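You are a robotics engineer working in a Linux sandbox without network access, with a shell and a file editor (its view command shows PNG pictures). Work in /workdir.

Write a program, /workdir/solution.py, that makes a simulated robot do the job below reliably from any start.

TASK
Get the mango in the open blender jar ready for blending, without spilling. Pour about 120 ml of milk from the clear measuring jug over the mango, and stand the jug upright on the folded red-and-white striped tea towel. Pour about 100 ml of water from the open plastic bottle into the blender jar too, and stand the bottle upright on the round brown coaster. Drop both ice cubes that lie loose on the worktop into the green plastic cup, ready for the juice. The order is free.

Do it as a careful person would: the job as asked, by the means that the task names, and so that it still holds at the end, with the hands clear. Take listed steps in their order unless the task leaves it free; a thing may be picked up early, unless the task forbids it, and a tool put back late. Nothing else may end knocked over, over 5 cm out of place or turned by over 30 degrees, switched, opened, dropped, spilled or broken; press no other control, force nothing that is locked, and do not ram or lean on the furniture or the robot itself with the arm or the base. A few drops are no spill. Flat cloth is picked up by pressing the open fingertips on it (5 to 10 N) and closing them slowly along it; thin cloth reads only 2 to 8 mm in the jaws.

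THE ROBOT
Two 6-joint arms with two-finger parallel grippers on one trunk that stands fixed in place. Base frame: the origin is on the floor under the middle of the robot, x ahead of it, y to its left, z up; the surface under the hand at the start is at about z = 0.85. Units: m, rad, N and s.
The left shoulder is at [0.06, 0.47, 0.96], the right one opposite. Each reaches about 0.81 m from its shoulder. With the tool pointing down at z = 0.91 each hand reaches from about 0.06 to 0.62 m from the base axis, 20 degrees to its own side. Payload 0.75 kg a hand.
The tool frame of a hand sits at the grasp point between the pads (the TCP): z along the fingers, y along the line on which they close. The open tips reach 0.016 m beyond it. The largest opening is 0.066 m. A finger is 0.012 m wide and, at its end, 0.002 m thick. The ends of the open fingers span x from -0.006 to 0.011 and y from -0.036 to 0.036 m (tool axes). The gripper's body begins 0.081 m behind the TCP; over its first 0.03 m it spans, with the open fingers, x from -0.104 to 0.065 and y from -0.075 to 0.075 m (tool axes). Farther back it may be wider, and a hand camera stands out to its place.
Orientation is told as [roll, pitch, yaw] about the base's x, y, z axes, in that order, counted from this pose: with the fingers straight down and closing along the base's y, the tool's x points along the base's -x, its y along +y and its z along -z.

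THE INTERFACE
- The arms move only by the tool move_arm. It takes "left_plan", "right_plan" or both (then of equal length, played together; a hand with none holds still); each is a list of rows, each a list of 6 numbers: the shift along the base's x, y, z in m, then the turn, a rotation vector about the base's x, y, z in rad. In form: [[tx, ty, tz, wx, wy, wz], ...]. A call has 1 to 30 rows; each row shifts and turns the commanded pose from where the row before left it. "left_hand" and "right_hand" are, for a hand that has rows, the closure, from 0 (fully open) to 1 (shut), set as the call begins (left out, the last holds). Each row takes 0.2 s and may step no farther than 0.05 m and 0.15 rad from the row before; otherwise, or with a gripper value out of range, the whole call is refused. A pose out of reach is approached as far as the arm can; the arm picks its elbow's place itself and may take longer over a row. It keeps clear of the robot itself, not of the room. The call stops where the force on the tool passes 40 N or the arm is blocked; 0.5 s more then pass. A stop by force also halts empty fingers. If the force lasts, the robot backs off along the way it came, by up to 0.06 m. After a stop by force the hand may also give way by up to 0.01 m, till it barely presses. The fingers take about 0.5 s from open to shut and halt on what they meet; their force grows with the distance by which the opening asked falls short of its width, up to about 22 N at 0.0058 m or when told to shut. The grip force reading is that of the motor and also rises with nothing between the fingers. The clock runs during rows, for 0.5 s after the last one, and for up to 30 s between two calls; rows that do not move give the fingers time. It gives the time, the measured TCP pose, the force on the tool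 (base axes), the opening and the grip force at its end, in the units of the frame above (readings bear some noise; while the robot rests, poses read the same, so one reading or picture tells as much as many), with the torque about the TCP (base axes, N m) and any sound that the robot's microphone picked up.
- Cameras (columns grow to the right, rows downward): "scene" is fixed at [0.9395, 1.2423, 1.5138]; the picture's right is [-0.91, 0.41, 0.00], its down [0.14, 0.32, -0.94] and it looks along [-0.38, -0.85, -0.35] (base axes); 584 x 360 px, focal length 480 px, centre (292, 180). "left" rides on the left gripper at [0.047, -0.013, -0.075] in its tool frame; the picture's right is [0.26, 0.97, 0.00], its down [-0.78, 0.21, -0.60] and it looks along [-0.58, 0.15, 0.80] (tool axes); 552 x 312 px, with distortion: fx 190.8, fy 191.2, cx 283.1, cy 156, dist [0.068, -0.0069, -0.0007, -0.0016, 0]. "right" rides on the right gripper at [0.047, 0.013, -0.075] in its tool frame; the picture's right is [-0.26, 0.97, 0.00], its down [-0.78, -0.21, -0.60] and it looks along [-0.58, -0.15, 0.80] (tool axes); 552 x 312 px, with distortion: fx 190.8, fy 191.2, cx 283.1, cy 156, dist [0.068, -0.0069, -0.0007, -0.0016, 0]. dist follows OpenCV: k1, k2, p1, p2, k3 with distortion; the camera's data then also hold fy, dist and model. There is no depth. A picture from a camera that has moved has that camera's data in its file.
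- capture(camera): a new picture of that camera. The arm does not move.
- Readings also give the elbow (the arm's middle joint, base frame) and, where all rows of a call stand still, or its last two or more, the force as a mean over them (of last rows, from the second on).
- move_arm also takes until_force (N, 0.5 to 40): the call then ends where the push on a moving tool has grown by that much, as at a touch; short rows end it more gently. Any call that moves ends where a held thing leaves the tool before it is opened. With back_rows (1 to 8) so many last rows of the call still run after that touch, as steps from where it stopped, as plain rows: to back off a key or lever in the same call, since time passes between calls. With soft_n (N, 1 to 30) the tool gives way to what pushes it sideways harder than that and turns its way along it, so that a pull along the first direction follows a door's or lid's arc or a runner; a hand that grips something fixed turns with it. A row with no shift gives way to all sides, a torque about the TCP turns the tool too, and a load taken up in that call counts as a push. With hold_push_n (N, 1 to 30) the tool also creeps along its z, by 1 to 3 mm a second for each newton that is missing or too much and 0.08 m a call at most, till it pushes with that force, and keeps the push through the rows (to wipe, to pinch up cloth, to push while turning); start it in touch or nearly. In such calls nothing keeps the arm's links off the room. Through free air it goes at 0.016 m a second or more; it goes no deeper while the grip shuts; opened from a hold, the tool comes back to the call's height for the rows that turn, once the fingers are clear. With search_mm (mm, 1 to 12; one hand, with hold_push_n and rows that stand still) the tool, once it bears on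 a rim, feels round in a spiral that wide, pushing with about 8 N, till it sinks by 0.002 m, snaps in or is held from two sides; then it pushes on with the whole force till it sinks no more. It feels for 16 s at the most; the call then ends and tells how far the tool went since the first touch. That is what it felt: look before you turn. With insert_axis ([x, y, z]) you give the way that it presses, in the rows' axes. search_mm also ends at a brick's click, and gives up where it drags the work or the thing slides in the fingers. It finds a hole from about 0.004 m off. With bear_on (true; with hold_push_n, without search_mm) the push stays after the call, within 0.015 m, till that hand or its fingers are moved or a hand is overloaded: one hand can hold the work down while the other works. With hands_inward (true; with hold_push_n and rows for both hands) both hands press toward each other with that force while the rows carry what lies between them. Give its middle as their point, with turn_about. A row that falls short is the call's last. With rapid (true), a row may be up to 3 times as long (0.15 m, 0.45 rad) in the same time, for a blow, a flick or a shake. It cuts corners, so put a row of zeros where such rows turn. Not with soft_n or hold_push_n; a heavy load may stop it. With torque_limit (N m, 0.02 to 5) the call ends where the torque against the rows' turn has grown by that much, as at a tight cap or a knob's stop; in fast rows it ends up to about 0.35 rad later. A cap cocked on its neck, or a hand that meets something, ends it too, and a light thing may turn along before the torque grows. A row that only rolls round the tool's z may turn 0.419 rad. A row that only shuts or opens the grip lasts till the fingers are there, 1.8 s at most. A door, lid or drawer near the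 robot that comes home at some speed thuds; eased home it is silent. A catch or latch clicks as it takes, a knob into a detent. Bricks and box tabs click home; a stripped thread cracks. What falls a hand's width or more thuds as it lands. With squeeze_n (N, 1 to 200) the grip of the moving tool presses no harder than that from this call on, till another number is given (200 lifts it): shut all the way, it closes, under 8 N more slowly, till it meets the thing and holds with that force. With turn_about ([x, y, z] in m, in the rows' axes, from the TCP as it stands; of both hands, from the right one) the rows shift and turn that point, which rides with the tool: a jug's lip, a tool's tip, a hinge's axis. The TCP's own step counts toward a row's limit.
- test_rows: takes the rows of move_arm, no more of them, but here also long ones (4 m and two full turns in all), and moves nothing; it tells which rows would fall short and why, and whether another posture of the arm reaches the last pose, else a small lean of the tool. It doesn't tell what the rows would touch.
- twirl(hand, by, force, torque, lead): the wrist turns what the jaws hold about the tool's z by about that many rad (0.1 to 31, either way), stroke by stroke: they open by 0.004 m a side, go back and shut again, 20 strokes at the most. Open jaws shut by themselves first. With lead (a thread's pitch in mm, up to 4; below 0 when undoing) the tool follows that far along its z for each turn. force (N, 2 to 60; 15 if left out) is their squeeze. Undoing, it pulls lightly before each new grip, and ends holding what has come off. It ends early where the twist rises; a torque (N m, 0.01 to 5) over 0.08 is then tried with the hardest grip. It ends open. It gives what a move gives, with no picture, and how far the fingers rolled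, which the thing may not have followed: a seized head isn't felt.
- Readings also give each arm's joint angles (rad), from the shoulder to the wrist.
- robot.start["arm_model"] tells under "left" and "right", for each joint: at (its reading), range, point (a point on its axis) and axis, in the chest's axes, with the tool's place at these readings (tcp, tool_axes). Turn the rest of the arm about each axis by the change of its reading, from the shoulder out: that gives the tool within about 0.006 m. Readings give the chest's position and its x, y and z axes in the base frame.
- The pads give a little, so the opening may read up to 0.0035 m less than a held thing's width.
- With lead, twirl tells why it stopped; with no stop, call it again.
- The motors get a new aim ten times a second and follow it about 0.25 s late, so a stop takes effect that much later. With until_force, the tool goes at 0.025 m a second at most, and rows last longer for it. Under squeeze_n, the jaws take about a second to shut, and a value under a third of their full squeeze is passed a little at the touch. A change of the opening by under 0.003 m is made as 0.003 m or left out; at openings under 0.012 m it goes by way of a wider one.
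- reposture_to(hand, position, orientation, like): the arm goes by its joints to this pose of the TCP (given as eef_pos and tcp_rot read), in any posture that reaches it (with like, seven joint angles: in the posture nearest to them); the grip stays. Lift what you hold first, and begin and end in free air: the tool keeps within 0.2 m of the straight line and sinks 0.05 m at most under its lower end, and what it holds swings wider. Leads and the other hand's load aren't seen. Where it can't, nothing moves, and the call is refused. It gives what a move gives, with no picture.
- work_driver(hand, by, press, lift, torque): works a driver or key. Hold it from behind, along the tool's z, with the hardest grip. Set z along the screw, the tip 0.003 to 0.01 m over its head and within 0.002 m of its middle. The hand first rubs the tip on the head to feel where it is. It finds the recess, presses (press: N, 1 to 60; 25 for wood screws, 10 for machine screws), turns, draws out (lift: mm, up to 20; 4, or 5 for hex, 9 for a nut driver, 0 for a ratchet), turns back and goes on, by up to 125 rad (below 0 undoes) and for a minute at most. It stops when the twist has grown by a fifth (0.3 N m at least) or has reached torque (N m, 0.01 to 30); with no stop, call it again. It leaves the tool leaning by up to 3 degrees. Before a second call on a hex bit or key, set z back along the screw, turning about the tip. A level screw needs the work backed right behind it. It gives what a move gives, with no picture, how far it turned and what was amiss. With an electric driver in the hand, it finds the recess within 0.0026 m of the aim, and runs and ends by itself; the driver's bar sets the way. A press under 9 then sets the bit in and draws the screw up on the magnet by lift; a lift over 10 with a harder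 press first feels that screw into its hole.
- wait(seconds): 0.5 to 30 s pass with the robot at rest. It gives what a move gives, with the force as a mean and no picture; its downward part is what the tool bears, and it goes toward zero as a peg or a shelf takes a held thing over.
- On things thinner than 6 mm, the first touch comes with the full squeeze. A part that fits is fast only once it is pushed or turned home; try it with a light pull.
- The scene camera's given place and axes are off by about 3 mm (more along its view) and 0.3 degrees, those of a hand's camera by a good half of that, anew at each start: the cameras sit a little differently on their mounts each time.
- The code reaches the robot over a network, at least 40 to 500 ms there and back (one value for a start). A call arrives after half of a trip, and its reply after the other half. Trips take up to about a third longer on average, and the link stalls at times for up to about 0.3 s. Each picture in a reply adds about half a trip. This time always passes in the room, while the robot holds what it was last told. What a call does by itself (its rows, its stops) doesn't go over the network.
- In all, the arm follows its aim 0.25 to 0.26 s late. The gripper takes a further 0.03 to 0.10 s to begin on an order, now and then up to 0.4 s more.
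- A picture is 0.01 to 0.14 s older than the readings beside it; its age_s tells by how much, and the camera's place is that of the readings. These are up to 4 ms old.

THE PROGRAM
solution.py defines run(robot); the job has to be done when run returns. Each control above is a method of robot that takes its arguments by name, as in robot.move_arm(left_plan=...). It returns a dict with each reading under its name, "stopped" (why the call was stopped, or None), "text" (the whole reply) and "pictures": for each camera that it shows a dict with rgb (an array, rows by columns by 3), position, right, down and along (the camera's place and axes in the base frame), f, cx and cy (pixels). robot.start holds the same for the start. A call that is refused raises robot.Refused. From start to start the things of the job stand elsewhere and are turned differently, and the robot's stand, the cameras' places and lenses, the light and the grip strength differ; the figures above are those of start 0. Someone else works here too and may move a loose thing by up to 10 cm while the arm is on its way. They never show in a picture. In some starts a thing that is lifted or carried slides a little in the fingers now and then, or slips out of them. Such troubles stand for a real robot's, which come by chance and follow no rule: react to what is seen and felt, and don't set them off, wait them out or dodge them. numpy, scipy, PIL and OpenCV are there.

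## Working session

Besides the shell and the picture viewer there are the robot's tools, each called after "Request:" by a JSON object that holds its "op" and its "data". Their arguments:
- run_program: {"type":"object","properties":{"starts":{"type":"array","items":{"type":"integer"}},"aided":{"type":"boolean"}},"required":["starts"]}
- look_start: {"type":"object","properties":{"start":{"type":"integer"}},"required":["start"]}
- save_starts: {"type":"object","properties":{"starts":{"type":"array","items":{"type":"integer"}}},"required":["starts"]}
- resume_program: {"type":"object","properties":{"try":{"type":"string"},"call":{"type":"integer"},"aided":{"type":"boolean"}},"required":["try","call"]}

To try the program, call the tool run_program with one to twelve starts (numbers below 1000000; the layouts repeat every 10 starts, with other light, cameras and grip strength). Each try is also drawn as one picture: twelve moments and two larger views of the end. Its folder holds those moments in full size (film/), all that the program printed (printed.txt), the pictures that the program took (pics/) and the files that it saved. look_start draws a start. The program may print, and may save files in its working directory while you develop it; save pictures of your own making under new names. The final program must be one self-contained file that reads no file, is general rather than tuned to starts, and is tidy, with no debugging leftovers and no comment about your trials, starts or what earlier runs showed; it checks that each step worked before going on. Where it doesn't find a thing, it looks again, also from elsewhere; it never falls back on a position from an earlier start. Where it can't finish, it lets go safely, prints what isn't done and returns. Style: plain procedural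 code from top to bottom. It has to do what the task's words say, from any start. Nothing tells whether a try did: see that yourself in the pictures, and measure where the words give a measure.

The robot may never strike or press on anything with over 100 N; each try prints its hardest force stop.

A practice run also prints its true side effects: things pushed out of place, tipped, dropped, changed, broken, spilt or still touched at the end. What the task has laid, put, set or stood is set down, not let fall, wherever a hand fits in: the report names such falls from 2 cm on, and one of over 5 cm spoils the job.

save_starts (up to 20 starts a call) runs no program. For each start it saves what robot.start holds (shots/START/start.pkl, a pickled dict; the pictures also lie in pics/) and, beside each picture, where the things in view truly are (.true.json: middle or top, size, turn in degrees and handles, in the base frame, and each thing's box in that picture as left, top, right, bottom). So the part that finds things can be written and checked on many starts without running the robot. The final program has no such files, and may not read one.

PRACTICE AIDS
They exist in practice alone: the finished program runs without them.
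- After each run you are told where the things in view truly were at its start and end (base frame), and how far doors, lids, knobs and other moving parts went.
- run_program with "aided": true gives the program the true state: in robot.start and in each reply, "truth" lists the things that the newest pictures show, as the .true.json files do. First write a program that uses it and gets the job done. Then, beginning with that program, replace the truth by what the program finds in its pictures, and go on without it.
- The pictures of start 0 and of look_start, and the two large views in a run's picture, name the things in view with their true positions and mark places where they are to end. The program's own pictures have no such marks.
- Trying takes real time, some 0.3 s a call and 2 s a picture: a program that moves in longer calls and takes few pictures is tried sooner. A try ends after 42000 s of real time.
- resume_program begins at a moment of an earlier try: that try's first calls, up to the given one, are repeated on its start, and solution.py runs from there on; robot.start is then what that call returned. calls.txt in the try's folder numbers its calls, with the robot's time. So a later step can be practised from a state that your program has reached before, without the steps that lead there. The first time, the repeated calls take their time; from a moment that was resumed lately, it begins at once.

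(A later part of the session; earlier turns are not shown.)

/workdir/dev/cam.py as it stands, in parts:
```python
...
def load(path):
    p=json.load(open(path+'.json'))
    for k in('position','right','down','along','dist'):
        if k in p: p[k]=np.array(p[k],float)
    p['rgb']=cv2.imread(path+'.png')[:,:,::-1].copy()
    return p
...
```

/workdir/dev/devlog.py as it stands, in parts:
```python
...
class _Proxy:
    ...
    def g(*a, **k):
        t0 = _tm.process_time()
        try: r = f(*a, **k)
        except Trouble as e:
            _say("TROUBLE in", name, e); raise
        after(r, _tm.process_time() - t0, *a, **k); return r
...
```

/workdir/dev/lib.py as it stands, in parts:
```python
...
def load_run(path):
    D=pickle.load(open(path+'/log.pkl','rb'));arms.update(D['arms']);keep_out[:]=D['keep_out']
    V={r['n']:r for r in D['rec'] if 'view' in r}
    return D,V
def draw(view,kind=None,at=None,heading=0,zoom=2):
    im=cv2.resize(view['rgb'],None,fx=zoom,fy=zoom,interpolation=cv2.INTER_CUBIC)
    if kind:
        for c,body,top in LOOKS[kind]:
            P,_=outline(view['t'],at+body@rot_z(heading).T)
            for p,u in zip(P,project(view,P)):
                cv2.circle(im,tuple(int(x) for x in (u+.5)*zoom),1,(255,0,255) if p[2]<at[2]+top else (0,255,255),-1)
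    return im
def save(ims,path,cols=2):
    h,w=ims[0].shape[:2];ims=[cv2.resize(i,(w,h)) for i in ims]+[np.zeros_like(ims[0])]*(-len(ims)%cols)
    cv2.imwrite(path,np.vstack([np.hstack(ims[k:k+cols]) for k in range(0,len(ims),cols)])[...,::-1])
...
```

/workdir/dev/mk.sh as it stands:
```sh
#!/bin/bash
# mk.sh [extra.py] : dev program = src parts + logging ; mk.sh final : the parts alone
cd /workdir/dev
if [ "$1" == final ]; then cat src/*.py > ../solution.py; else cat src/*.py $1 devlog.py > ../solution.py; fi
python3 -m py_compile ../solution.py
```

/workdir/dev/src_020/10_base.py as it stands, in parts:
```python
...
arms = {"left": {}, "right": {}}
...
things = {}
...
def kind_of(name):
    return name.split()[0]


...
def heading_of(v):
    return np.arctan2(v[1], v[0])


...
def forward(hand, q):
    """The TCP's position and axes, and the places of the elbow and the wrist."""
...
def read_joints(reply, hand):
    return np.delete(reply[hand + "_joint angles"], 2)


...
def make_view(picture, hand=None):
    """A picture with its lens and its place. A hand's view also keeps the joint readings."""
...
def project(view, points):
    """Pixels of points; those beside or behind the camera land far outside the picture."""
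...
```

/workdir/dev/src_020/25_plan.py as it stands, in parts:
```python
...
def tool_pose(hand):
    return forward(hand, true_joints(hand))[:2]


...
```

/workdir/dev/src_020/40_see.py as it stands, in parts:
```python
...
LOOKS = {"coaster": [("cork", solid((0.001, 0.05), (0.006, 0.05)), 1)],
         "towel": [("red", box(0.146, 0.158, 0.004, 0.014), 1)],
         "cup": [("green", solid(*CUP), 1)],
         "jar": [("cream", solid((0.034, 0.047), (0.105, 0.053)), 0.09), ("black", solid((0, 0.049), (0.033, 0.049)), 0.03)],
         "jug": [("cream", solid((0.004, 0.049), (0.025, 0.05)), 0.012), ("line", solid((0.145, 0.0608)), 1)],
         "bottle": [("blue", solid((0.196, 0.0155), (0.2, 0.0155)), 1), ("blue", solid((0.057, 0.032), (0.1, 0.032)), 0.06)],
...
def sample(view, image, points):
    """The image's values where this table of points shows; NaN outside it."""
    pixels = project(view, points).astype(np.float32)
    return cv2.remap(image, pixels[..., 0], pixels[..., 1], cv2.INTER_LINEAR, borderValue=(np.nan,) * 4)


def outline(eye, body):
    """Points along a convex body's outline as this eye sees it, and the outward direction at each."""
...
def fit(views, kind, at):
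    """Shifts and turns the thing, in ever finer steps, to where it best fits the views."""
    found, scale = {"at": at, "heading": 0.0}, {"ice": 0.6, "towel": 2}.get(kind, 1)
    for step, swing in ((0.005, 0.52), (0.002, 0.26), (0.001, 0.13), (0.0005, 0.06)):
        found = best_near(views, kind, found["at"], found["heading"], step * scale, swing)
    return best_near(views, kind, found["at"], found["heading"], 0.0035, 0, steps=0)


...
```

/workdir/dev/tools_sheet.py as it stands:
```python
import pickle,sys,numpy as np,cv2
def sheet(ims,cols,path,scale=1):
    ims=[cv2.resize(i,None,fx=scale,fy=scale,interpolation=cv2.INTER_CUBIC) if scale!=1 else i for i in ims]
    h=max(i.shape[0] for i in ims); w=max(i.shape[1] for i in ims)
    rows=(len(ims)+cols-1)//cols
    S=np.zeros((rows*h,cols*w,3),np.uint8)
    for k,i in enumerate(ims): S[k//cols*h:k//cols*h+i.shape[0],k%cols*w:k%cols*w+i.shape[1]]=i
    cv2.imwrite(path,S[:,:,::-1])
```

```bash
cd /workdir; cat > solution.py <<'E'
import pickle
def run(robot):
    out = {h: robot.capture(camera=h) for h in ("left", "right")}
    pickle.dump({"start": {k: v for k, v in robot.start.items() if k != "pictures"}, "cap": out}, open("probe.pkl", "wb"))
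E
sed -n '40,52p;140,150p' runs/021_start32/calls.txt
```

```text
40 72.0 s move_arm
41 73.1 s move_arm
42 74.2 s move_arm
43 75.3 s move_arm
44 78.6 s move_arm
45 79.9 s move_arm
46 81.9 s move_arm
47 83.8 s move_arm
48 85.6 s move_arm
49 87.7 s reposture_to
50 89.2 s reposture_to
51 90.6 s reposture_to
52 91.9 s reposture_to
140 219.6 s move_arm
141 221.4 s move_arm
142 222.5 s move_arm
143 223.9 s reposture_to
144 225.2 s reposture_to
145 226.7 s reposture_to
146 229.1 s reposture_to
147 230.4 s reposture_to
148 231.8 s reposture_to
149 233.5 s reposture_to
150 233.7 s capture
```

Request:
{"op": "resume_program", "data": {"try": "021_start32", "call": 103, "aided": true}}

```text
start 32: the program ran to its end; ended at 162 s after 2 calls; force stops 0; side effects: water bottle is still touched; picture: runs/022_start32/film.png
truly, at the start (base frame, m): measuring jug middle [0.317, -0.246, 0.922], turned 158.0 degrees; blender jar middle [0.48, -0.024, 0.966], turned -90.0 degrees; folded tea towel middle [0.563, -0.227, 0.858], turned 100.0 degrees; water bottle middle [0.422, 0.174, 0.956], turned 18.0 degrees; coaster middle [0.334, 0.359, 0.853], turned -72.0 degrees; plastic cup middle [0.352, -0.067, 0.9], turned 172.0 degrees; tea strainer middle [0.35, -0.5, 0.874], turned -90.0 degrees; drinking glass middle [0.54, -0.47, 0.912], turned -50.0 degrees; spoon middle [0.29, 0.7, 0.859], turned -90.0 degrees; drinking glass middle [0.55, -0.6, 0.912], turned -30.0 degrees; mango middle [0.618, 0.348, 0.883], turned -28.0 degrees
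truly, at the end (base frame, m): measuring jug middle [0.317, -0.246, 0.922], turned 158.0 degrees; blender jar middle [0.48, -0.024, 0.966], turned -90.0 degrees; folded tea towel middle [0.563, -0.227, 0.858], turned 100.0 degrees; water bottle middle [0.517, 0.104, 1.173], turned 61.0 degrees; coaster middle [0.334, 0.359, 0.853], turned -72.0 degrees; plastic cup middle [0.352, -0.067, 0.9], turned 172.0 degrees; drive coupling middle [0.69, 0.1, 0.993], turned to -0.0 degrees (shut 0.0, open 360.0); blender speed dial middle [0.595, 0.1, 0.936], turned to 0.0 degrees (shut 0.0, open 120.0); blender base middle [0.69, 0.1, 0.931], turned -90.0 degrees; tea strainer middle [0.35, -0.5, 0.874], turned -90.0 degrees; drinking glass middle [0.54, -0.47, 0.912], turned -50.0 degrees; drinking glass middle [0.55, -0.6, 0.912], turned -30.0 degrees; mango middle [0.618, 0.348, 0.883], turned -28.0 degrees
truly, parts that move: blender speed dial turns from 0 (shut) to 120 (open) degrees: 0 at the start, 0 to 0 on the way, 0 at the end; drive coupling turns from 0 (shut) to 360 (open) degrees: -0 at the start, -0 to -0 on the way, -0 at the end
```

Request:
{"op": "resume_program", "data": {"try": "021_start32", "call": 112, "aided": true}}

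```text
start 32: the program ran to its end; ended at 175 s after 2 calls; force stops 0; side effects: water bottle is still touched; picture: runs/023_start32/film.png
truly, at the start (base frame, m): measuring jug middle [0.317, -0.246, 0.922], turned 158.0 degrees; blender jar middle [0.48, -0.024, 0.966], turned -90.0 degrees; folded tea towel middle [0.563, -0.227, 0.858], turned 100.0 degrees; water bottle middle [0.422, 0.174, 0.956], turned 18.0 degrees; coaster middle [0.334, 0.359, 0.853], turned -72.0 degrees; plastic cup middle [0.352, -0.067, 0.9], turned 172.0 degrees; tea strainer middle [0.35, -0.5, 0.874], turned -90.0 degrees; drinking glass middle [0.54, -0.47, 0.912], turned -50.0 degrees; spoon middle [0.29, 0.7, 0.859], turned -90.0 degrees; drinking glass middle [0.55, -0.6, 0.912], turned -30.0 degrees; mango middle [0.618, 0.348, 0.883], turned -28.0 degrees
truly, at the end (base frame, m): measuring jug middle [0.317, -0.246, 0.922], turned 158.0 degrees; blender jar middle [0.48, -0.024, 0.966], turned -90.0 degrees; folded tea towel middle [0.563, -0.227, 0.858], turned 100.0 degrees; water bottle middle [0.335, 0.364, 0.99], turned -19.0 degrees; coaster middle [0.334, 0.359, 0.853], turned -72.0 degrees; plastic cup middle [0.352, -0.067, 0.9], turned 172.0 degrees; mango piece middle [0.485, 0.021, 0.989], turned -15.0 degrees; blender speed dial middle [0.595, 0.1, 0.936], turned to 0.0 degrees (shut 0.0, open 120.0); pulse button middle [0.603, 0.12, 0.902], slid to -0.0 (shut 0.0, open 0.003); mango middle [0.618, 0.348, 0.883], turned -28.0 degrees; spoon middle [0.29, 0.7, 0.859], turned -90.0 degrees; green tray middle [0.681, 0.414, 0.864], turned -115.0 degrees; blender base middle [0.69, 0.1, 0.931], turned -90.0 degrees; drive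 coupling middle [0.69, 0.1, 0.993], turned to -0.0 degrees (shut 0.0, open 360.0)
truly, parts that move: drive coupling turns from 0 (shut) to 360 (open) degrees: -0 at the start, -0 to -0 on the way, -0 at the end; blender speed dial turns from 0 (shut) to 120 (open) degrees: 0 at the start, 0 to 0 on the way, 0 at the end; pulse button slides from 0 (shut) to 3 (open) mm: -0 at the start, -0 to -0 on the way, -0 at the end
```

Request:
{"op": "resume_program", "data": {"try": "021_start32", "call": 46, "aided": true}}

```text
start 32: the program ran to its end; ended at 83 s after 2 calls; force stops 0; side effects: water bottle is still touched; picture: runs/024_start32/film.png
truly, at the start (base frame, m): measuring jug middle [0.317, -0.246, 0.922], turned 158.0 degrees; blender jar middle [0.48, -0.024, 0.966], turned -90.0 degrees; folded tea towel middle [0.563, -0.227, 0.858], turned 100.0 degrees; water bottle middle [0.422, 0.174, 0.956], turned 18.0 degrees; coaster middle [0.334, 0.359, 0.853], turned -72.0 degrees; plastic cup middle [0.352, -0.067, 0.9], turned 172.0 degrees; tea strainer middle [0.35, -0.5, 0.874], turned -90.0 degrees; drinking glass middle [0.54, -0.47, 0.912], turned -50.0 degrees; spoon middle [0.29, 0.7, 0.859], turned -90.0 degrees; drinking glass middle [0.55, -0.6, 0.912], turned -30.0 degrees; mango middle [0.618, 0.348, 0.883], turned -28.0 degrees
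truly, at the end (base frame, m): measuring jug middle [0.317, -0.246, 0.922], turned 158.0 degrees; blender jar middle [0.48, -0.024, 0.966], turned -90.0 degrees; folded tea towel middle [0.563, -0.227, 0.858], turned 100.0 degrees; water bottle middle [0.422, 0.174, 0.957], turned 18.0 degrees; coaster middle [0.334, 0.359, 0.853], turned -72.0 degrees; plastic cup middle [0.352, -0.067, 0.9], turned 172.0 degrees; mango piece middle [0.456, 0.015, 0.952], turned -101.0 degrees; mango piece middle [0.485, 0.02, 0.989], turned -16.0 degrees; blender speed dial middle [0.595, 0.1, 0.936], turned to 0.0 degrees (shut 0.0, open 120.0); mango piece middle [0.503, -0.005, 0.959], turned -100.0 degrees; mango piece middle [0.466, -0.016, 0.975], turned -21.0 degrees; blender base middle [0.69, 0.1, 0.931], turned -90.0 degrees; drive coupling middle [0.69, 0.1, 0.993], turned to -0.0 degrees (shut 0.0, open 360.0); mango middle [0.618, 0.348, 0.883], turned -28.0 degrees; tea strainer middle [0.35, -0.5, 0.874], turned -90.0 degrees; drinking glass middle [0.54, -0.47, 0.912], turned -50.0 degrees
truly, parts that move: blender speed dial turns from 0 (shut) to 120 (open) degrees: 0 at the start, 0 to 0 on the way, 0 at the end; drive coupling turns from 0 (shut) to 360 (open) degrees: -0 at the start, -0 to -0 on the way, -0 at the end
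```

Request:
{"op": "resume_program", "data": {"try": "021_start32", "call": 140, "aided": true}}

```text
start 32: the program ran to its end; ended at 219 s after 2 calls; force stops 0; side effects: measuring jug is still touched; picture: runs/025_start32/film.png
truly, at the start (base frame, m): measuring jug middle [0.317, -0.246, 0.922], turned 158.0 degrees; blender jar middle [0.48, -0.024, 0.966], turned -90.0 degrees; folded tea towel middle [0.563, -0.227, 0.858], turned 100.0 degrees; water bottle middle [0.422, 0.174, 0.956], turned 18.0 degrees; coaster middle [0.334, 0.359, 0.853], turned -72.0 degrees; plastic cup middle [0.352, -0.067, 0.9], turned 172.0 degrees; tea strainer middle [0.35, -0.5, 0.874], turned -90.0 degrees; drinking glass middle [0.54, -0.47, 0.912], turned -50.0 degrees; spoon middle [0.29, 0.7, 0.859], turned -90.0 degrees; drinking glass middle [0.55, -0.6, 0.912], turned -30.0 degrees; mango middle [0.618, 0.348, 0.883], turned -28.0 degrees
truly, at the end (base frame, m): measuring jug middle [0.316, -0.242, 0.923], turned 158.0 degrees; blender jar middle [0.48, -0.024, 0.966], turned -90.0 degrees; folded tea towel middle [0.563, -0.227, 0.858], turned 100.0 degrees; water bottle middle [0.333, 0.357, 0.962], turned -19.0 degrees; coaster middle [0.334, 0.359, 0.853], turned -72.0 degrees; ice cube middle [0.241, 0.09, 0.861], turned -111.0 degrees; plastic cup middle [0.352, -0.067, 0.9], turned 172.0 degrees; ice cube middle [0.276, 0.18, 0.861], turned -127.0 degrees; mango piece middle [0.466, -0.016, 0.975], turned -21.0 degrees; mango piece middle [0.485, 0.021, 0.989], turned -15.0 degrees; tea strainer middle [0.35, -0.5, 0.874], turned -90.0 degrees; drinking glass middle [0.54, -0.47, 0.912], turned -50.0 degrees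; blender speed dial middle [0.595, 0.1, 0.936], turned to 0.0 degrees (shut 0.0, open 120.0)
truly, parts that move: blender speed dial turns from 0 (shut) to 120 (open) degrees: 0 at the start, 0 to 0 on the way, 0 at the end; pulse button slides from 0 (shut) to 3 (open) mm: -0 at the start, -0 to -0 on the way, -0 at the end; top counter drawer slides from 0 (shut) to 475 (open) mm: 0 at the start, 0 to 0 on the way, 0 at the end; drive coupling turns from 0 (shut) to 360 (open) degrees: -0 at the start, -0 to -0 on the way, -0 at the end
```

Request:
{"op": "resume_program", "data": {"try": "021_start32", "call": 149, "aided": true}}

```text
start 32: the program ran to its end; ended at 233 s after 2 calls; force stops 0; side effects: measuring jug is still touched; picture: runs/026_start32/film.png
truly, at the start (base frame, m): measuring jug middle [0.317, -0.246, 0.922], turned 158.0 degrees; blender jar middle [0.48, -0.024, 0.966], turned -90.0 degrees; folded tea towel middle [0.563, -0.227, 0.858], turned 100.0 degrees; water bottle middle [0.422, 0.174, 0.956], turned 18.0 degrees; coaster middle [0.334, 0.359, 0.853], turned -72.0 degrees; plastic cup middle [0.352, -0.067, 0.9], turned 172.0 degrees; tea strainer middle [0.35, -0.5, 0.874], turned -90.0 degrees; drinking glass middle [0.54, -0.47, 0.912], turned -50.0 degrees; spoon middle [0.29, 0.7, 0.859], turned -90.0 degrees; drinking glass middle [0.55, -0.6, 0.912], turned -30.0 degrees; mango middle [0.618, 0.348, 0.883], turned -28.0 degrees
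truly, at the end (base frame, m): measuring jug middle [0.31, 0.054, 1.159], turned 172.0 degrees; blender jar middle [0.48, -0.024, 0.966], turned -90.0 degrees; folded tea towel middle [0.563, -0.227, 0.858], turned 100.0 degrees; water bottle middle [0.333, 0.357, 0.962], turned -19.0 degrees; coaster middle [0.334, 0.359, 0.853], turned -72.0 degrees; plastic cup middle [0.352, -0.067, 0.9], turned 172.0 degrees; mango piece middle [0.485, 0.021, 0.989], turned -15.0 degrees; mango piece middle [0.466, -0.016, 0.975], turned -21.0 degrees; blender speed dial middle [0.595, 0.1, 0.936], turned to 0.0 degrees (shut 0.0, open 120.0); pulse button middle [0.603, 0.12, 0.902], slid to -0.0 (shut 0.0, open 0.003); drive coupling middle [0.69, 0.1, 0.993], turned to -0.0 degrees (shut 0.0, open 360.0); blender base middle [0.69, 0.1, 0.931], turned -90.0 degrees; mango middle [0.618, 0.348, 0.883], turned -28.0 degrees; green tray middle [0.681, 0.414, 0.864], turned -115.0 degrees
truly, parts that move: blender speed dial turns from 0 (shut) to 120 (open) degrees: 0 at the start, 0 to 0 on the way, 0 at the end; drive coupling turns from 0 (shut) to 360 (open) degrees: -0 at the start, -0 to -0 on the way, -0 at the end; pulse button slides from 0 (shut) to 3 (open) mm: -0 at the start, -0 to -0 on the way, -0 at the end
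```

```bash
cd /workdir; ls -d runs/02[2-9]*; for d in runs/02[2-9]*; do ls $d/pics | tr '\n' ' '; echo; done; head -c 300 solution.py
```

```text
runs/022_start32
runs/023_start32
runs/024_start32
runs/025_start32
runs/026_start32
125_left.json 125_left.png 126_right.json 126_right.png 
137_left.json 137_left.png 138_right.json 138_right.png 
057_left.json 057_left.png 058_right.json 058_right.png 
171_left.json 171_left.png 172_right.json 172_right.png 
183_left.json 183_left.png 184_right.json 184_right.png 
import pickle
def run(robot):
    out = {h: robot.capture(camera=h) for h in ("left", "right")}
    pickle.dump({"start": {k: v for k, v in robot.start.items() if k != "pictures"}, "cap": out}, open("probe.pkl", "wb"))
```

```bash
cd /workdir; dev/mk.sh; python3 - <<'E'
import cv2,numpy as np
f=['024_start32/pics/057_left','022_start32/pics/125_left','023_start32/pics/137_left','023_start32/pics/138_right','025_start32/pics/172_right','026_start32/pics/184_right']
ims=[cv2.resize(cv2.imread('runs/%s.png'%x),None,fx=1.4,fy=1.4,interpolation=cv2.INTER_CUBIC) for x in f]
cv2.imwrite('/tmp/o1.png',np.vstack([np.hstack(ims[k:k+2]) for k in (0,2,4)]))
E
```

```text
(no output)
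```

View /tmp/o1.png

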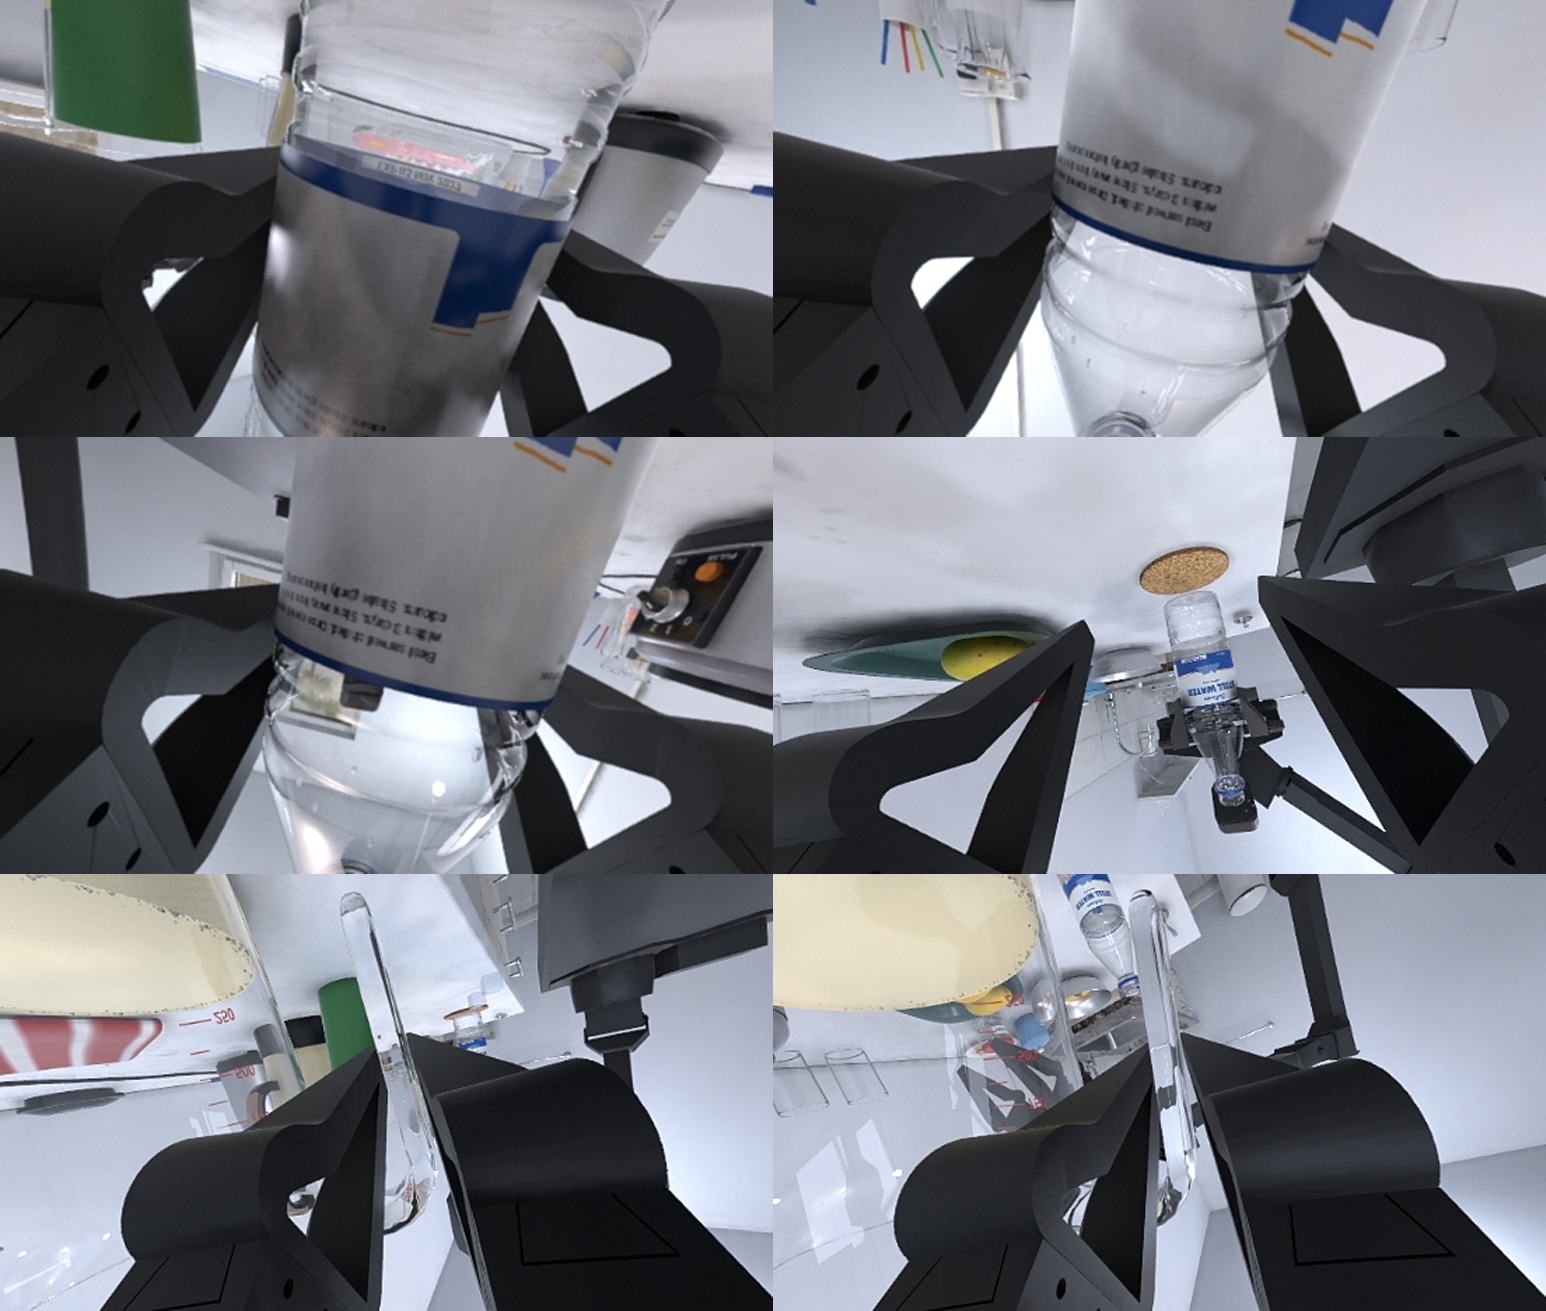

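```bash
cd /workdir
cat > dev/probe_hold.py <<'E'
import pickle
def run(robot):
    out = {h: robot.capture(camera=h) for h in ("left", "right")}
    pickle.dump({"start": {k: v for k, v in robot.start.items() if k != "pictures"}, "cap": out}, open("probe.pkl", "wb"))
E
cp dev/probe_hold.py solution.py
```

```text
(no output)
```

Request:
{"op": "resume_program", "data": {"try": "021_start32", "call": 48, "aided": true}}

```text
start 32: the program ran to its end; ended at 86 s after 2 calls; force stops 0; side effects: water bottle is still touched; picture: runs/027_start32/film.png
truly, at the start (base frame, m): measuring jug middle [0.317, -0.246, 0.922], turned 158.0 degrees; blender jar middle [0.48, -0.024, 0.966], turned -90.0 degrees; folded tea towel middle [0.563, -0.227, 0.858], turned 100.0 degrees; water bottle middle [0.422, 0.174, 0.956], turned 18.0 degrees; coaster middle [0.334, 0.359, 0.853], turned -72.0 degrees; plastic cup middle [0.352, -0.067, 0.9], turned 172.0 degrees; tea strainer middle [0.35, -0.5, 0.874], turned -90.0 degrees; drinking glass middle [0.54, -0.47, 0.912], turned -50.0 degrees; spoon middle [0.29, 0.7, 0.859], turned -90.0 degrees; drinking glass middle [0.55, -0.6, 0.912], turned -30.0 degrees; mango middle [0.618, 0.348, 0.883], turned -28.0 degrees
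truly, at the end (base frame, m): measuring jug middle [0.317, -0.246, 0.922], turned 158.0 degrees; blender jar middle [0.48, -0.024, 0.966], turned -90.0 degrees; folded tea towel middle [0.563, -0.227, 0.858], turned 100.0 degrees; water bottle middle [0.421, 0.173, 0.995], turned 18.0 degrees; coaster middle [0.334, 0.359, 0.853], turned -72.0 degrees; plastic cup middle [0.352, -0.067, 0.9], turned 172.0 degrees; mango piece middle [0.456, 0.015, 0.952], turned -101.0 degrees; mango piece middle [0.485, 0.02, 0.989], turned -16.0 degrees; mango piece middle [0.466, -0.016, 0.975], turned -21.0 degrees; mango piece middle [0.503, -0.005, 0.959], turned -100.0 degrees; blender speed dial middle [0.595, 0.1, 0.936], turned to 0.0 degrees (shut 0.0, open 120.0); blender base middle [0.69, 0.1, 0.931], turned -90.0 degrees; drive coupling middle [0.69, 0.1, 0.993], turned to -0.0 degrees (shut 0.0, open 360.0); mango middle [0.618, 0.348, 0.883], turned -28.0 degrees; tea strainer middle [0.35, -0.5, 0.874], turned -90.0 degrees; drinking glass middle [0.54, -0.47, 0.912], turned -50.0 degrees
truly, parts that move: blender speed dial turns from 0 (shut) to 120 (open) degrees: 0 at the start, 0 to 0 on the way, 0 at the end; drive coupling turns from 0 (shut) to 360 (open) degrees: -0 at the start, -0 to -0 on the way, -0 at the end
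```

Request:
{"op": "resume_program", "data": {"try": "021_start32", "call": 49, "aided": true}}

```text
start 32: the program ran to its end; ended at 88 s after 2 calls; force stops 0; side effects: water bottle is still touched; picture: runs/028_start32/film.png
truly, at the start (base frame, m): measuring jug middle [0.317, -0.246, 0.922], turned 158.0 degrees; blender jar middle [0.48, -0.024, 0.966], turned -90.0 degrees; folded tea towel middle [0.563, -0.227, 0.858], turned 100.0 degrees; water bottle middle [0.422, 0.174, 0.956], turned 18.0 degrees; coaster middle [0.334, 0.359, 0.853], turned -72.0 degrees; plastic cup middle [0.352, -0.067, 0.9], turned 172.0 degrees; tea strainer middle [0.35, -0.5, 0.874], turned -90.0 degrees; drinking glass middle [0.54, -0.47, 0.912], turned -50.0 degrees; spoon middle [0.29, 0.7, 0.859], turned -90.0 degrees; drinking glass middle [0.55, -0.6, 0.912], turned -30.0 degrees; mango middle [0.618, 0.348, 0.883], turned -28.0 degrees
truly, at the end (base frame, m): measuring jug middle [0.317, -0.246, 0.922], turned 158.0 degrees; blender jar middle [0.48, -0.024, 0.966], turned -90.0 degrees; folded tea towel middle [0.563, -0.227, 0.858], turned 100.0 degrees; water bottle middle [0.421, 0.173, 1.055], turned 17.0 degrees; coaster middle [0.334, 0.359, 0.853], turned -72.0 degrees; plastic cup middle [0.352, -0.067, 0.9], turned 172.0 degrees; mango piece middle [0.485, 0.02, 0.989], turned -16.0 degrees; mango piece middle [0.456, 0.015, 0.952], turned -101.0 degrees; mango piece middle [0.466, -0.016, 0.975], turned -21.0 degrees; mango piece middle [0.503, -0.005, 0.959], turned -100.0 degrees; blender speed dial middle [0.595, 0.1, 0.936], turned to 0.0 degrees (shut 0.0, open 120.0); drive coupling middle [0.69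, 0.1, 0.993], turned to -0.0 degrees (shut 0.0, open 360.0); blender base middle [0.69, 0.1, 0.931], turned -90.0 degrees; tea strainer middle [0.35, -0.5, 0.874], turned -90.0 degrees; mango middle [0.618, 0.348, 0.883], turned -28.0 degrees; drinking glass middle [0.54, -0.47, 0.912], turned -50.0 degrees
truly, parts that move: blender speed dial turns from 0 (shut) to 120 (open) degrees: 0 at the start, 0 to 0 on the way, 0 at the end; drive coupling turns from 0 (shut) to 360 (open) degrees: -0 at the start, -0 to -0 on the way, -0 at the end
```

Request:
{"op": "resume_program", "data": {"try": "021_start32", "call": 52, "aided": true}}

```text
start 32: the program ran to its end; ended at 92 s after 2 calls; force stops 0; side effects: water bottle is still touched; picture: runs/029_start32/film.png
truly, at the start (base frame, m): measuring jug middle [0.317, -0.246, 0.922], turned 158.0 degrees; blender jar middle [0.48, -0.024, 0.966], turned -90.0 degrees; folded tea towel middle [0.563, -0.227, 0.858], turned 100.0 degrees; water bottle middle [0.422, 0.174, 0.956], turned 18.0 degrees; coaster middle [0.334, 0.359, 0.853], turned -72.0 degrees; plastic cup middle [0.352, -0.067, 0.9], turned 172.0 degrees; tea strainer middle [0.35, -0.5, 0.874], turned -90.0 degrees; drinking glass middle [0.54, -0.47, 0.912], turned -50.0 degrees; spoon middle [0.29, 0.7, 0.859], turned -90.0 degrees; drinking glass middle [0.55, -0.6, 0.912], turned -30.0 degrees; mango middle [0.618, 0.348, 0.883], turned -28.0 degrees
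truly, at the end (base frame, m): measuring jug middle [0.317, -0.246, 0.922], turned 158.0 degrees; blender jar middle [0.48, -0.024, 0.966], turned -90.0 degrees; folded tea towel middle [0.563, -0.227, 0.858], turned 100.0 degrees; water bottle middle [0.512, 0.104, 1.198], turned 60.0 degrees; coaster middle [0.334, 0.359, 0.853], turned -72.0 degrees; plastic cup middle [0.352, -0.067, 0.9], turned 172.0 degrees; mango piece middle [0.485, 0.02, 0.989], turned -16.0 degrees; drive coupling middle [0.69, 0.1, 0.993], turned to -0.0 degrees (shut 0.0, open 360.0); mango piece middle [0.503, -0.005, 0.959], turned -100.0 degrees; mango piece middle [0.466, -0.016, 0.975], turned -21.0 degrees; blender speed dial middle [0.595, 0.1, 0.936], turned to 0.0 degrees (shut 0.0, open 120.0); mango piece middle [0.456, 0.015, 0.952], turned -101.0 degrees; blender base middle [0.69, 0.1, 0.931], turned -90.0 degrees; tea strainer middle [0.35, -0.5, 0.874], turned -90.0 degrees; drinking glass middle [0.54, -0.47, 0.912], turned -50.0 degrees; drinking glass middle [0.55, -0.6, 0.912], turned -30.0 degrees
truly, parts that move: blender speed dial turns from 0 (shut) to 120 (open) degrees: 0 at the start, 0 to 0 on the way, 0 at the end; drive coupling turns from 0 (shut) to 360 (open) degrees: -0 at the start, -0 to -0 on the way, -0 at the end
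```

Request:
{"op": "resume_program", "data": {"try": "021_start32", "call": 97, "aided": true}}

```text
start 32: the program ran to its end; ended at 149 s after 2 calls; force stops 0; side effects: water bottle tipped; water bottle is still touched; picture: runs/030_start32/film.png
truly, at the start (base frame, m): measuring jug middle [0.317, -0.246, 0.922], turned 158.0 degrees; blender jar middle [0.48, -0.024, 0.966], turned -90.0 degrees; folded tea towel middle [0.563, -0.227, 0.858], turned 100.0 degrees; water bottle middle [0.422, 0.174, 0.956], turned 18.0 degrees; coaster middle [0.334, 0.359, 0.853], turned -72.0 degrees; plastic cup middle [0.352, -0.067, 0.9], turned 172.0 degrees; tea strainer middle [0.35, -0.5, 0.874], turned -90.0 degrees; drinking glass middle [0.54, -0.47, 0.912], turned -50.0 degrees; spoon middle [0.29, 0.7, 0.859], turned -90.0 degrees; drinking glass middle [0.55, -0.6, 0.912], turned -30.0 degrees; mango middle [0.618, 0.348, 0.883], turned -28.0 degrees
truly, at the end (base frame, m): measuring jug middle [0.317, -0.246, 0.922], turned 158.0 degrees; blender jar middle [0.48, -0.024, 0.966], turned -90.0 degrees; folded tea towel middle [0.563, -0.227, 0.858], turned 100.0 degrees; water bottle middle [0.509, 0.124, 1.13], turned 15.0 degrees; coaster middle [0.334, 0.359, 0.853], turned -72.0 degrees; plastic cup middle [0.352, -0.067, 0.9], turned 172.0 degrees; mango piece middle [0.485, 0.02, 0.989], turned -16.0 degrees; drive coupling middle [0.69, 0.1, 0.993], turned to -0.0 degrees (shut 0.0, open 360.0); blender speed dial middle [0.595, 0.1, 0.936], turned to 0.0 degrees (shut 0.0, open 120.0); safety pin middle [0.69, 0.062, 1.0], slid to -0.0 (shut 0.0, open 0.005); pulse button middle [0.603, 0.12, 0.902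], slid to -0.0 (shut 0.0, open 0.003); blender base middle [0.69, 0.1, 0.931], turned -90.0 degrees; mango middle [0.618, 0.348, 0.883], turned -28.0 degrees; green tray middle [0.681, 0.414, 0.864], turned -115.0 degrees
truly, parts that move: drive coupling turns from 0 (shut) to 360 (open) degrees: -0 at the start, -0 to -0 on the way, -0 at the end; blender speed dial turns from 0 (shut) to 120 (open) degrees: 0 at the start, 0 to 0 on the way, 0 at the end; pulse button slides from 0 (shut) to 3 (open) mm: -0 at the start, -0 to -0 on the way, -0 at the end; safety pin slides from 0 (shut) to 5 (open) mm: -0 at the start, -0 to -0 on the way, -0 at the end
```

```bash
cd /workdir; dev/mk.sh; export OMP_NUM_THREADS=1 OPENBLAS_NUM_THREADS=1
python3 - <<'E'
exec(open('/workdir/dev/lib.py').read())
D,V=load_run('/workdir/runs/021_start32')
L=[r['load']['left'] for r in D['rec'] if r['load']['left']][0]
for run in ('024','027','028','029','030','022','023'):
    P=pickle.load(open(glob.glob('/workdir/runs/%s*/probe.pkl'%run)[0],'rb'));h='left'
    q=read_joints(P['start'],h);p,R=forward(h,q+arms[h]['error'][:6])[:2];A=R@L['axes'];mid=p+R@L['foot']+A@[0,0,.106]
    for t in P['cap'][h].get('truth') or []:
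        if t['name']=='water bottle': print(run,P['start']['time_s'],'tilt %.1f true %s'%(np.degrees(np.arccos(A[2,2])),t['tilt']),((t['centre']-mid)@A*1000).round(),P['start']['left_grip_width'])
for r in D['rec']:
    if 58<r['n']<104 and 'left_eef_pos' in r['reply']:
        q=r['reply']; print(r['n'],r['call'],q['time_s'],q['left_eef_pos'],q['left_grip_width'],q['left_grip_force'],q['left_force'],q['left_moment'],q.get('stopped'))
E
```

```text
024 81.9 tilt 0.0 true 0 [-7.  7.  1.] 0.054
027 85.1 tilt 0.5 true 1 [-8.  7.  0.] 0.054
028 87.2 tilt 1.2 true 0 [-8.  8. -0.] 0.054
029 91.2 tilt 10.2 true 10 [-3. 10. -2.] 0.0536
030 148.2 tilt 83.6 true 83 [-10.  15.  -8.] 0.0524
022 161.0 tilt 10.2 true 10 [ -1.   6. -38.] 0.0545
023 174.5 tilt 0.6 true 3 [-11.   2. -40.] 0.0539
59 move_arm 103.4 [0.552, 0.1236, 1.1394] 0.0546 32.2 [7.2, -7.4, 1.5] [-0.31, 0.15, -0.02] None
61 move_arm 105.7 [0.5529, 0.1308, 1.1434] 0.0546 31.6 [5.3, -5.8, 1.9] [-0.32, 0.22, -0.38] None
63 move_arm 108.1 [0.5524, 0.1315, 1.1404] 0.0546 31.5 [2.8, -3.0, 3.9] [-0.23, 0.15, -0.29] None
65 move_arm 110.4 [0.5527, 0.1325, 1.1391] 0.0546 31.4 [1.7, -1.7, 3.7] [-0.21, 0.18, -0.27] None
67 move_arm 112.8 [0.5538, 0.1324, 1.1353] 0.0546 31.7 [1.1, -0.2, 2.6] [-0.31, 0.17, -0.33] None
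69 move_arm 115.1 [0.5534, 0.1325, 1.1321] 0.0546 32.0 [1.8, -2.8, 3.8] [-0.24, 0.23, -0.34] None
71 move_arm 117.5 [0.5539, 0.1339, 1.1315] 0.0546 31.7 [2.0, -2.2, 2.4] [-0.26, 0.16, -0.16] None
73 move_arm 119.8 [0.5545, 0.1347, 1.1303] 0.0546 31.8 [-5.0, 6.5, -2.4] [-0.11, 0.01, -0.41] None
75 move_arm 122.4 [0.5543, 0.1339, 1.1299] 0.0546 31.9 [1.4, -2.4, 3.0] [-0.21, 0.21, -0.28] None
77 move_arm 124.7 [0.5548, 0.1345, 1.1275] 0.0546 31.8 [1.9, -2.6, 3.6] [-0.21, 0.19, -0.23] None
79 move_arm 127.1 [0.5549, 0.1357, 1.127] 0.0546 32.0 [2.6, -1.6, 1.5] [-0.25, 0.24, -0.35] None
81 move_arm 129.4 [0.554, 0.1346, 1.1288] 0.0546 31.8 [-9.5, 11.3, -3.5] [-0.21, 0.18, -0.2] None
83 move_arm 131.4 [0.5543, 0.1339, 1.1324] 0.0546 31.9 [-6.7, 10.1, -3.8] [-0.14, 0.21, -0.31] None
85 move_arm 133.3 [0.5541, 0.1327, 1.1345] 0.0545 31.8 [-3.2, 2.2, -4.3] [-0.14, -0.07, 0.38] None
87 move_arm 135.3 [0.5542, 0.1329, 1.1345] 0.0545 31.5 [0.4, -0.5, -2.3] [-0.02, -0.1, 0.3] None
89 move_arm 138.8 [0.5548, 0.1349, 1.1222] 0.0545 31.3 [-4.0, 3.6, -8.6] [0.05, -0.19, 0.24] None
91 move_arm 141.2 [0.5561, 0.1309, 1.1341] 0.0545 31.3 [6.9, -7.9, -2.4] [-0.23, 0.15, -0.15] None
93 move_arm 143.2 [0.5559, 0.1347, 1.1365] 0.0545 31.6 [11.9, -12.0, -2.3] [-0.21, 0.27, -0.36] None
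95 move_arm 145.2 [0.5556, 0.1354, 1.1342] 0.0545 32.0 [9.2, -10.4, -5.5] [-0.04, -0.16, 0.13] None
97 move_arm 148.7 [0.5529, 0.1349, 1.1251] 0.0545 31.8 [1.5, -1.7, -10.5] [0.04, -0.23, 0.31] None
99 move_arm 155.7 [0.5423, 0.0951, 1.1793] 0.0545 31.2 [3.8, -5.8, -6.5] [0.24, 0.1, 0.29] None
100 move_arm 156.6 [0.5422, 0.0951, 1.1792] 0.0545 31.2 [0.1, -2.5, -9.2] [0.2, 0.0, 0.17] None
102 reposture_to 158.3 [0.5422, 0.095, 1.1792] 0.0545 30.8 [-0.2, -1.9, -9.1] [0.13, -0.02, 0.18] None
103 reposture_to 159.7 [0.5422, 0.095, 1.1792] 0.0545 31.1 [-0.2, -0.6, -9.3] [0.16, 0.01, 0.16] None
```

```bash
cd /workdir; export OMP_NUM_THREADS=1 OPENBLAS_NUM_THREADS=1; cat > /tmp/held.py <<'E'
exec(open('/workdir/dev/lib.py').read())
ims=[]
for a in sys.argv[1:]:
    run,n=a.split(':');n=int(n);D,V=load_run(glob.glob('/workdir/runs/'+run)[0]);r=V[n];v=r['view']
    q=[x['reply'] for x in D['rec'] if x['n']<=n and 'left_joint angles' in x['reply']][-1]
    im=draw(v,zoom=1.4)
    for h,L in r['load'].items():
        if L:
            p,R=forward(h,read_joints(q,h)+arms[h]['error'][:6])[:2];A=R@L['axes'];k=kind_of(L['name'])
            for c,body,top in LOOKS[k]:
                P,_=outline(v['t'],p+R@L['foot']+body@A.T)
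                for u in project(v,P): cv2.circle(im,tuple(int(x) for x in (u+.5)*1.4),1,(255,0,255),-1)
    cv2.putText(im,a,(5,18),0,.6,(255,255,0),2);ims.append(im)
save(ims,'/tmp/o1.png')
E
python3 /tmp/held.py 021_start32:55 021_start32:58 021_start32:60 021_start32:84 021_start32:101 021_start32:117
```

```text
(no output)
```

View /tmp/o1.png

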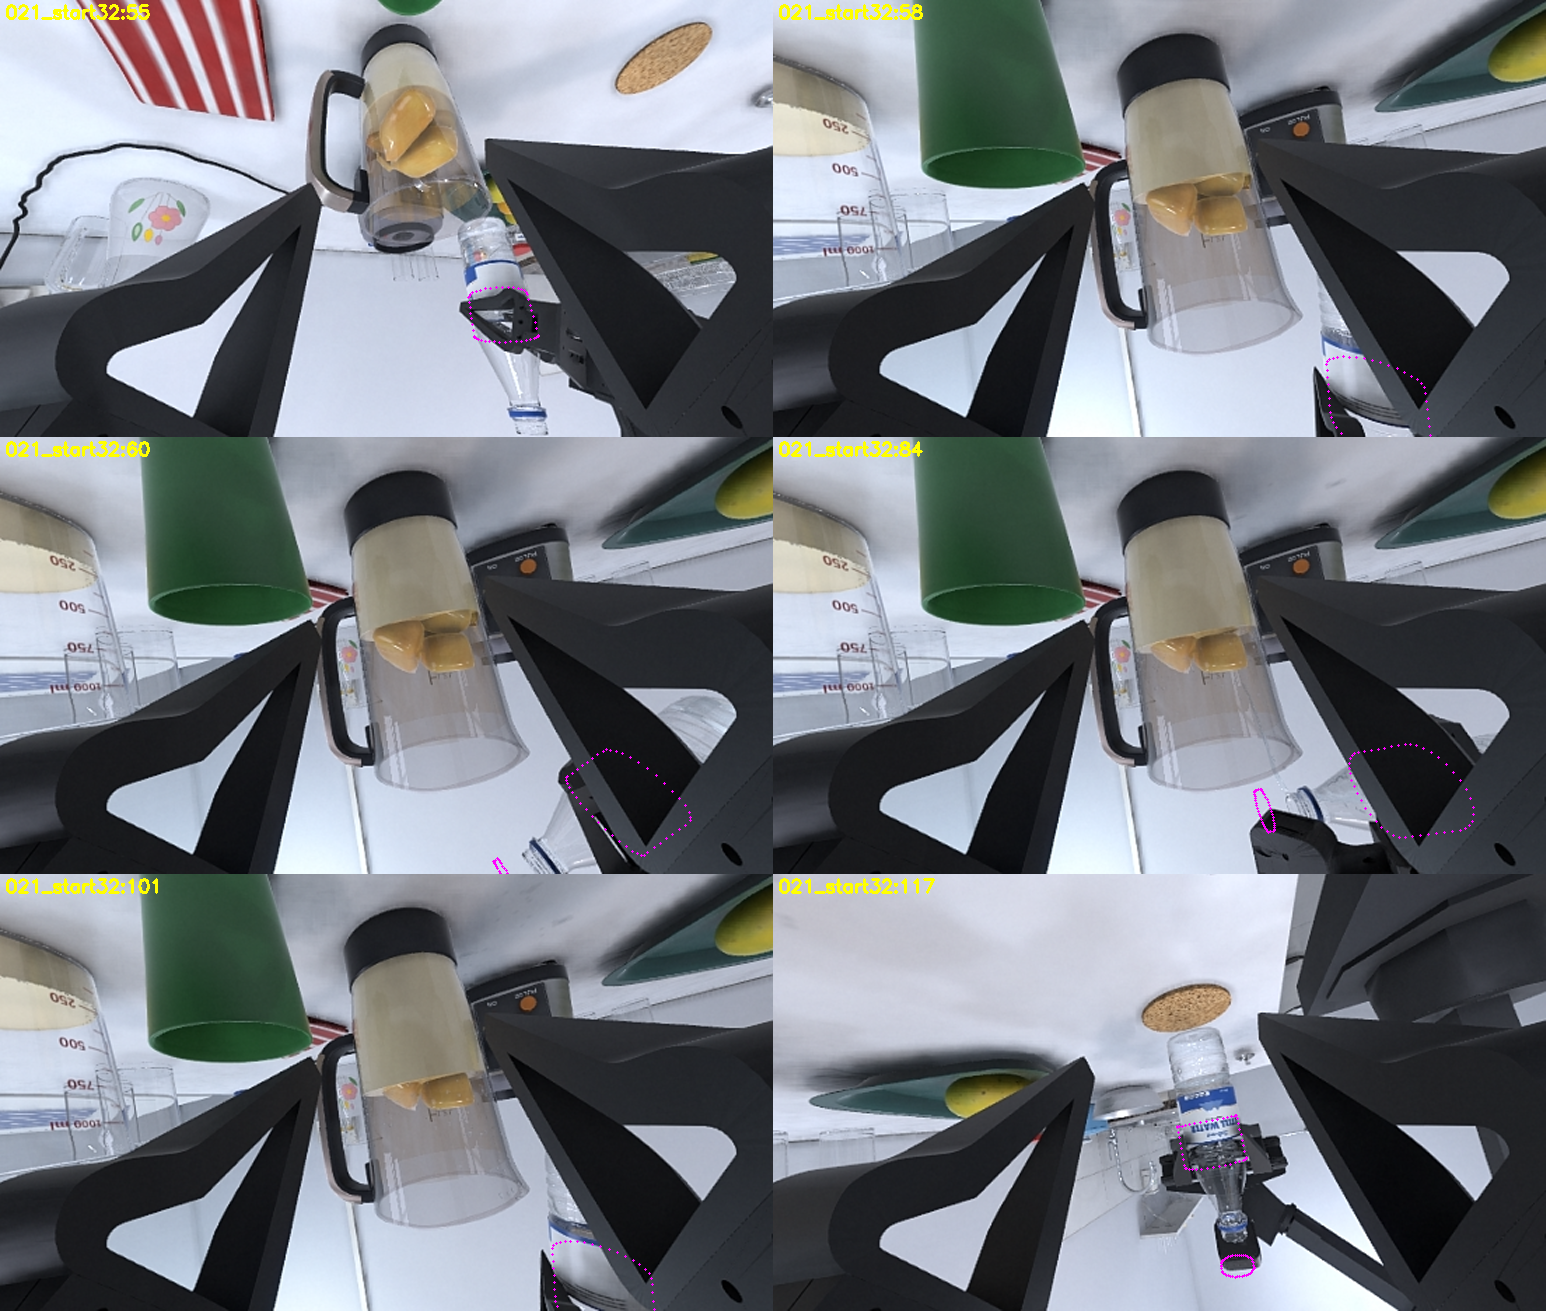

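```bash
cd /workdir; export OMP_NUM_THREADS=1 OPENBLAS_NUM_THREADS=1
cat > /tmp/h1.py <<'E'
exec(open('/workdir/dev/lib.py').read())
D,V=load_run('/workdir/runs/021_start32')
L=[r['load']['left'] for r in D['rec'] if r['load']['left']][0]
ims=[]
for run in ('024','028','029','030','022','023'):
    P=pickle.load(open(glob.glob('/workdir/runs/%s*/probe.pkl'%run)[0],'rb'));h='left'
    arms[h]['q']=read_joints(P['start'],h);p,R=tool_pose(h);A=R@L['axes'];foot=p+R@L['foot']
    v=make_view(P['cap'][h]['pictures'][h],h)
    a=heading_of((v['t']-foot)@A)+np.linspace(-1.1,1.1,200);z=np.arange(0.16,-0.02,-.00025)
    pts=foot+np.stack(np.broadcast_arrays(.032*np.cos(a),.032*np.sin(a),z[:,None]),-1)@A.T
    im=np.nan_to_num(sample(v,v['rgb'].astype(np.float32),pts)).astype(np.uint8).copy()
    for k in range(0,160,10): cv2.putText(im,'-%d'%k,(0,int((160-k)*4)+4),0,.4,(255,0,0))
    ims.append(im)
save(ims,'/tmp/o1.png',6)
D,V=load_run('/workdir/runs/021_start35');ims=[]
for n in (202,204,206,208):
    v=V[n]['view'];things.clear();things.update(V[n]['things']);at=things['jug']['at']
    f=fit([v],'jug',np.array([.637,-.236,.865]));print(n,at,f)
    keep=LOOKS['jug']
    for part in keep:
        LOOKS['jug']=[part];g=fit([v],'jug',np.array([.637,-.236,.865]));print('    ',part[0],g['at'],g['score'])
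    LOOKS['jug']=keep
    ims.append(draw(v,'jug',np.array([.637,-.236,.865]),0,1.5))
save(ims,'/tmp/o2.png')
E
python3 /tmp/h1.py
```

```text
202 [ 0.632 -0.223  0.865] {'at': array([ 0.6345, -0.235 ,  0.865 ]), 'heading': np.float64(0.0), 'score': np.float64(0.1381305200047791)}
     cream [ 0.6395 -0.227   0.865 ] 0.08022726327180862
     line [ 0.6345 -0.235   0.865 ] 0.27185139060020447
204 [ 0.632 -0.223  0.865] {'at': array([ 0.6395, -0.235 ,  0.865 ]), 'heading': np.float64(0.0), 'score': np.float64(0.1120340097695589)}
     cream [ 0.6245 -0.2145  0.865 ] 0.03139670938253403
     line [ 0.6395 -0.235   0.865 ] 0.2063310295343399
206 [ 0.632 -0.223  0.865] {'at': array([ 0.6385, -0.2355,  0.865 ]), 'heading': np.float64(0.0), 'score': np.float64(0.1303484421223402)}
     cream [ 0.645 -0.232  0.865] 0.017925122752785683
     line [ 0.6385 -0.2355  0.865 ] 0.25089219212532043
208 [ 0.632 -0.223  0.865] {'at': array([ 0.6385, -0.236 ,  0.865 ]), 'heading': np.float64(0.0), 'score': np.float64(0.14372520241886377)}
     cream [ 0.6415 -0.226   0.865 ] 0.06982465833425522
     line [ 0.639  -0.2355  0.865 ] 0.25878325104713434
```

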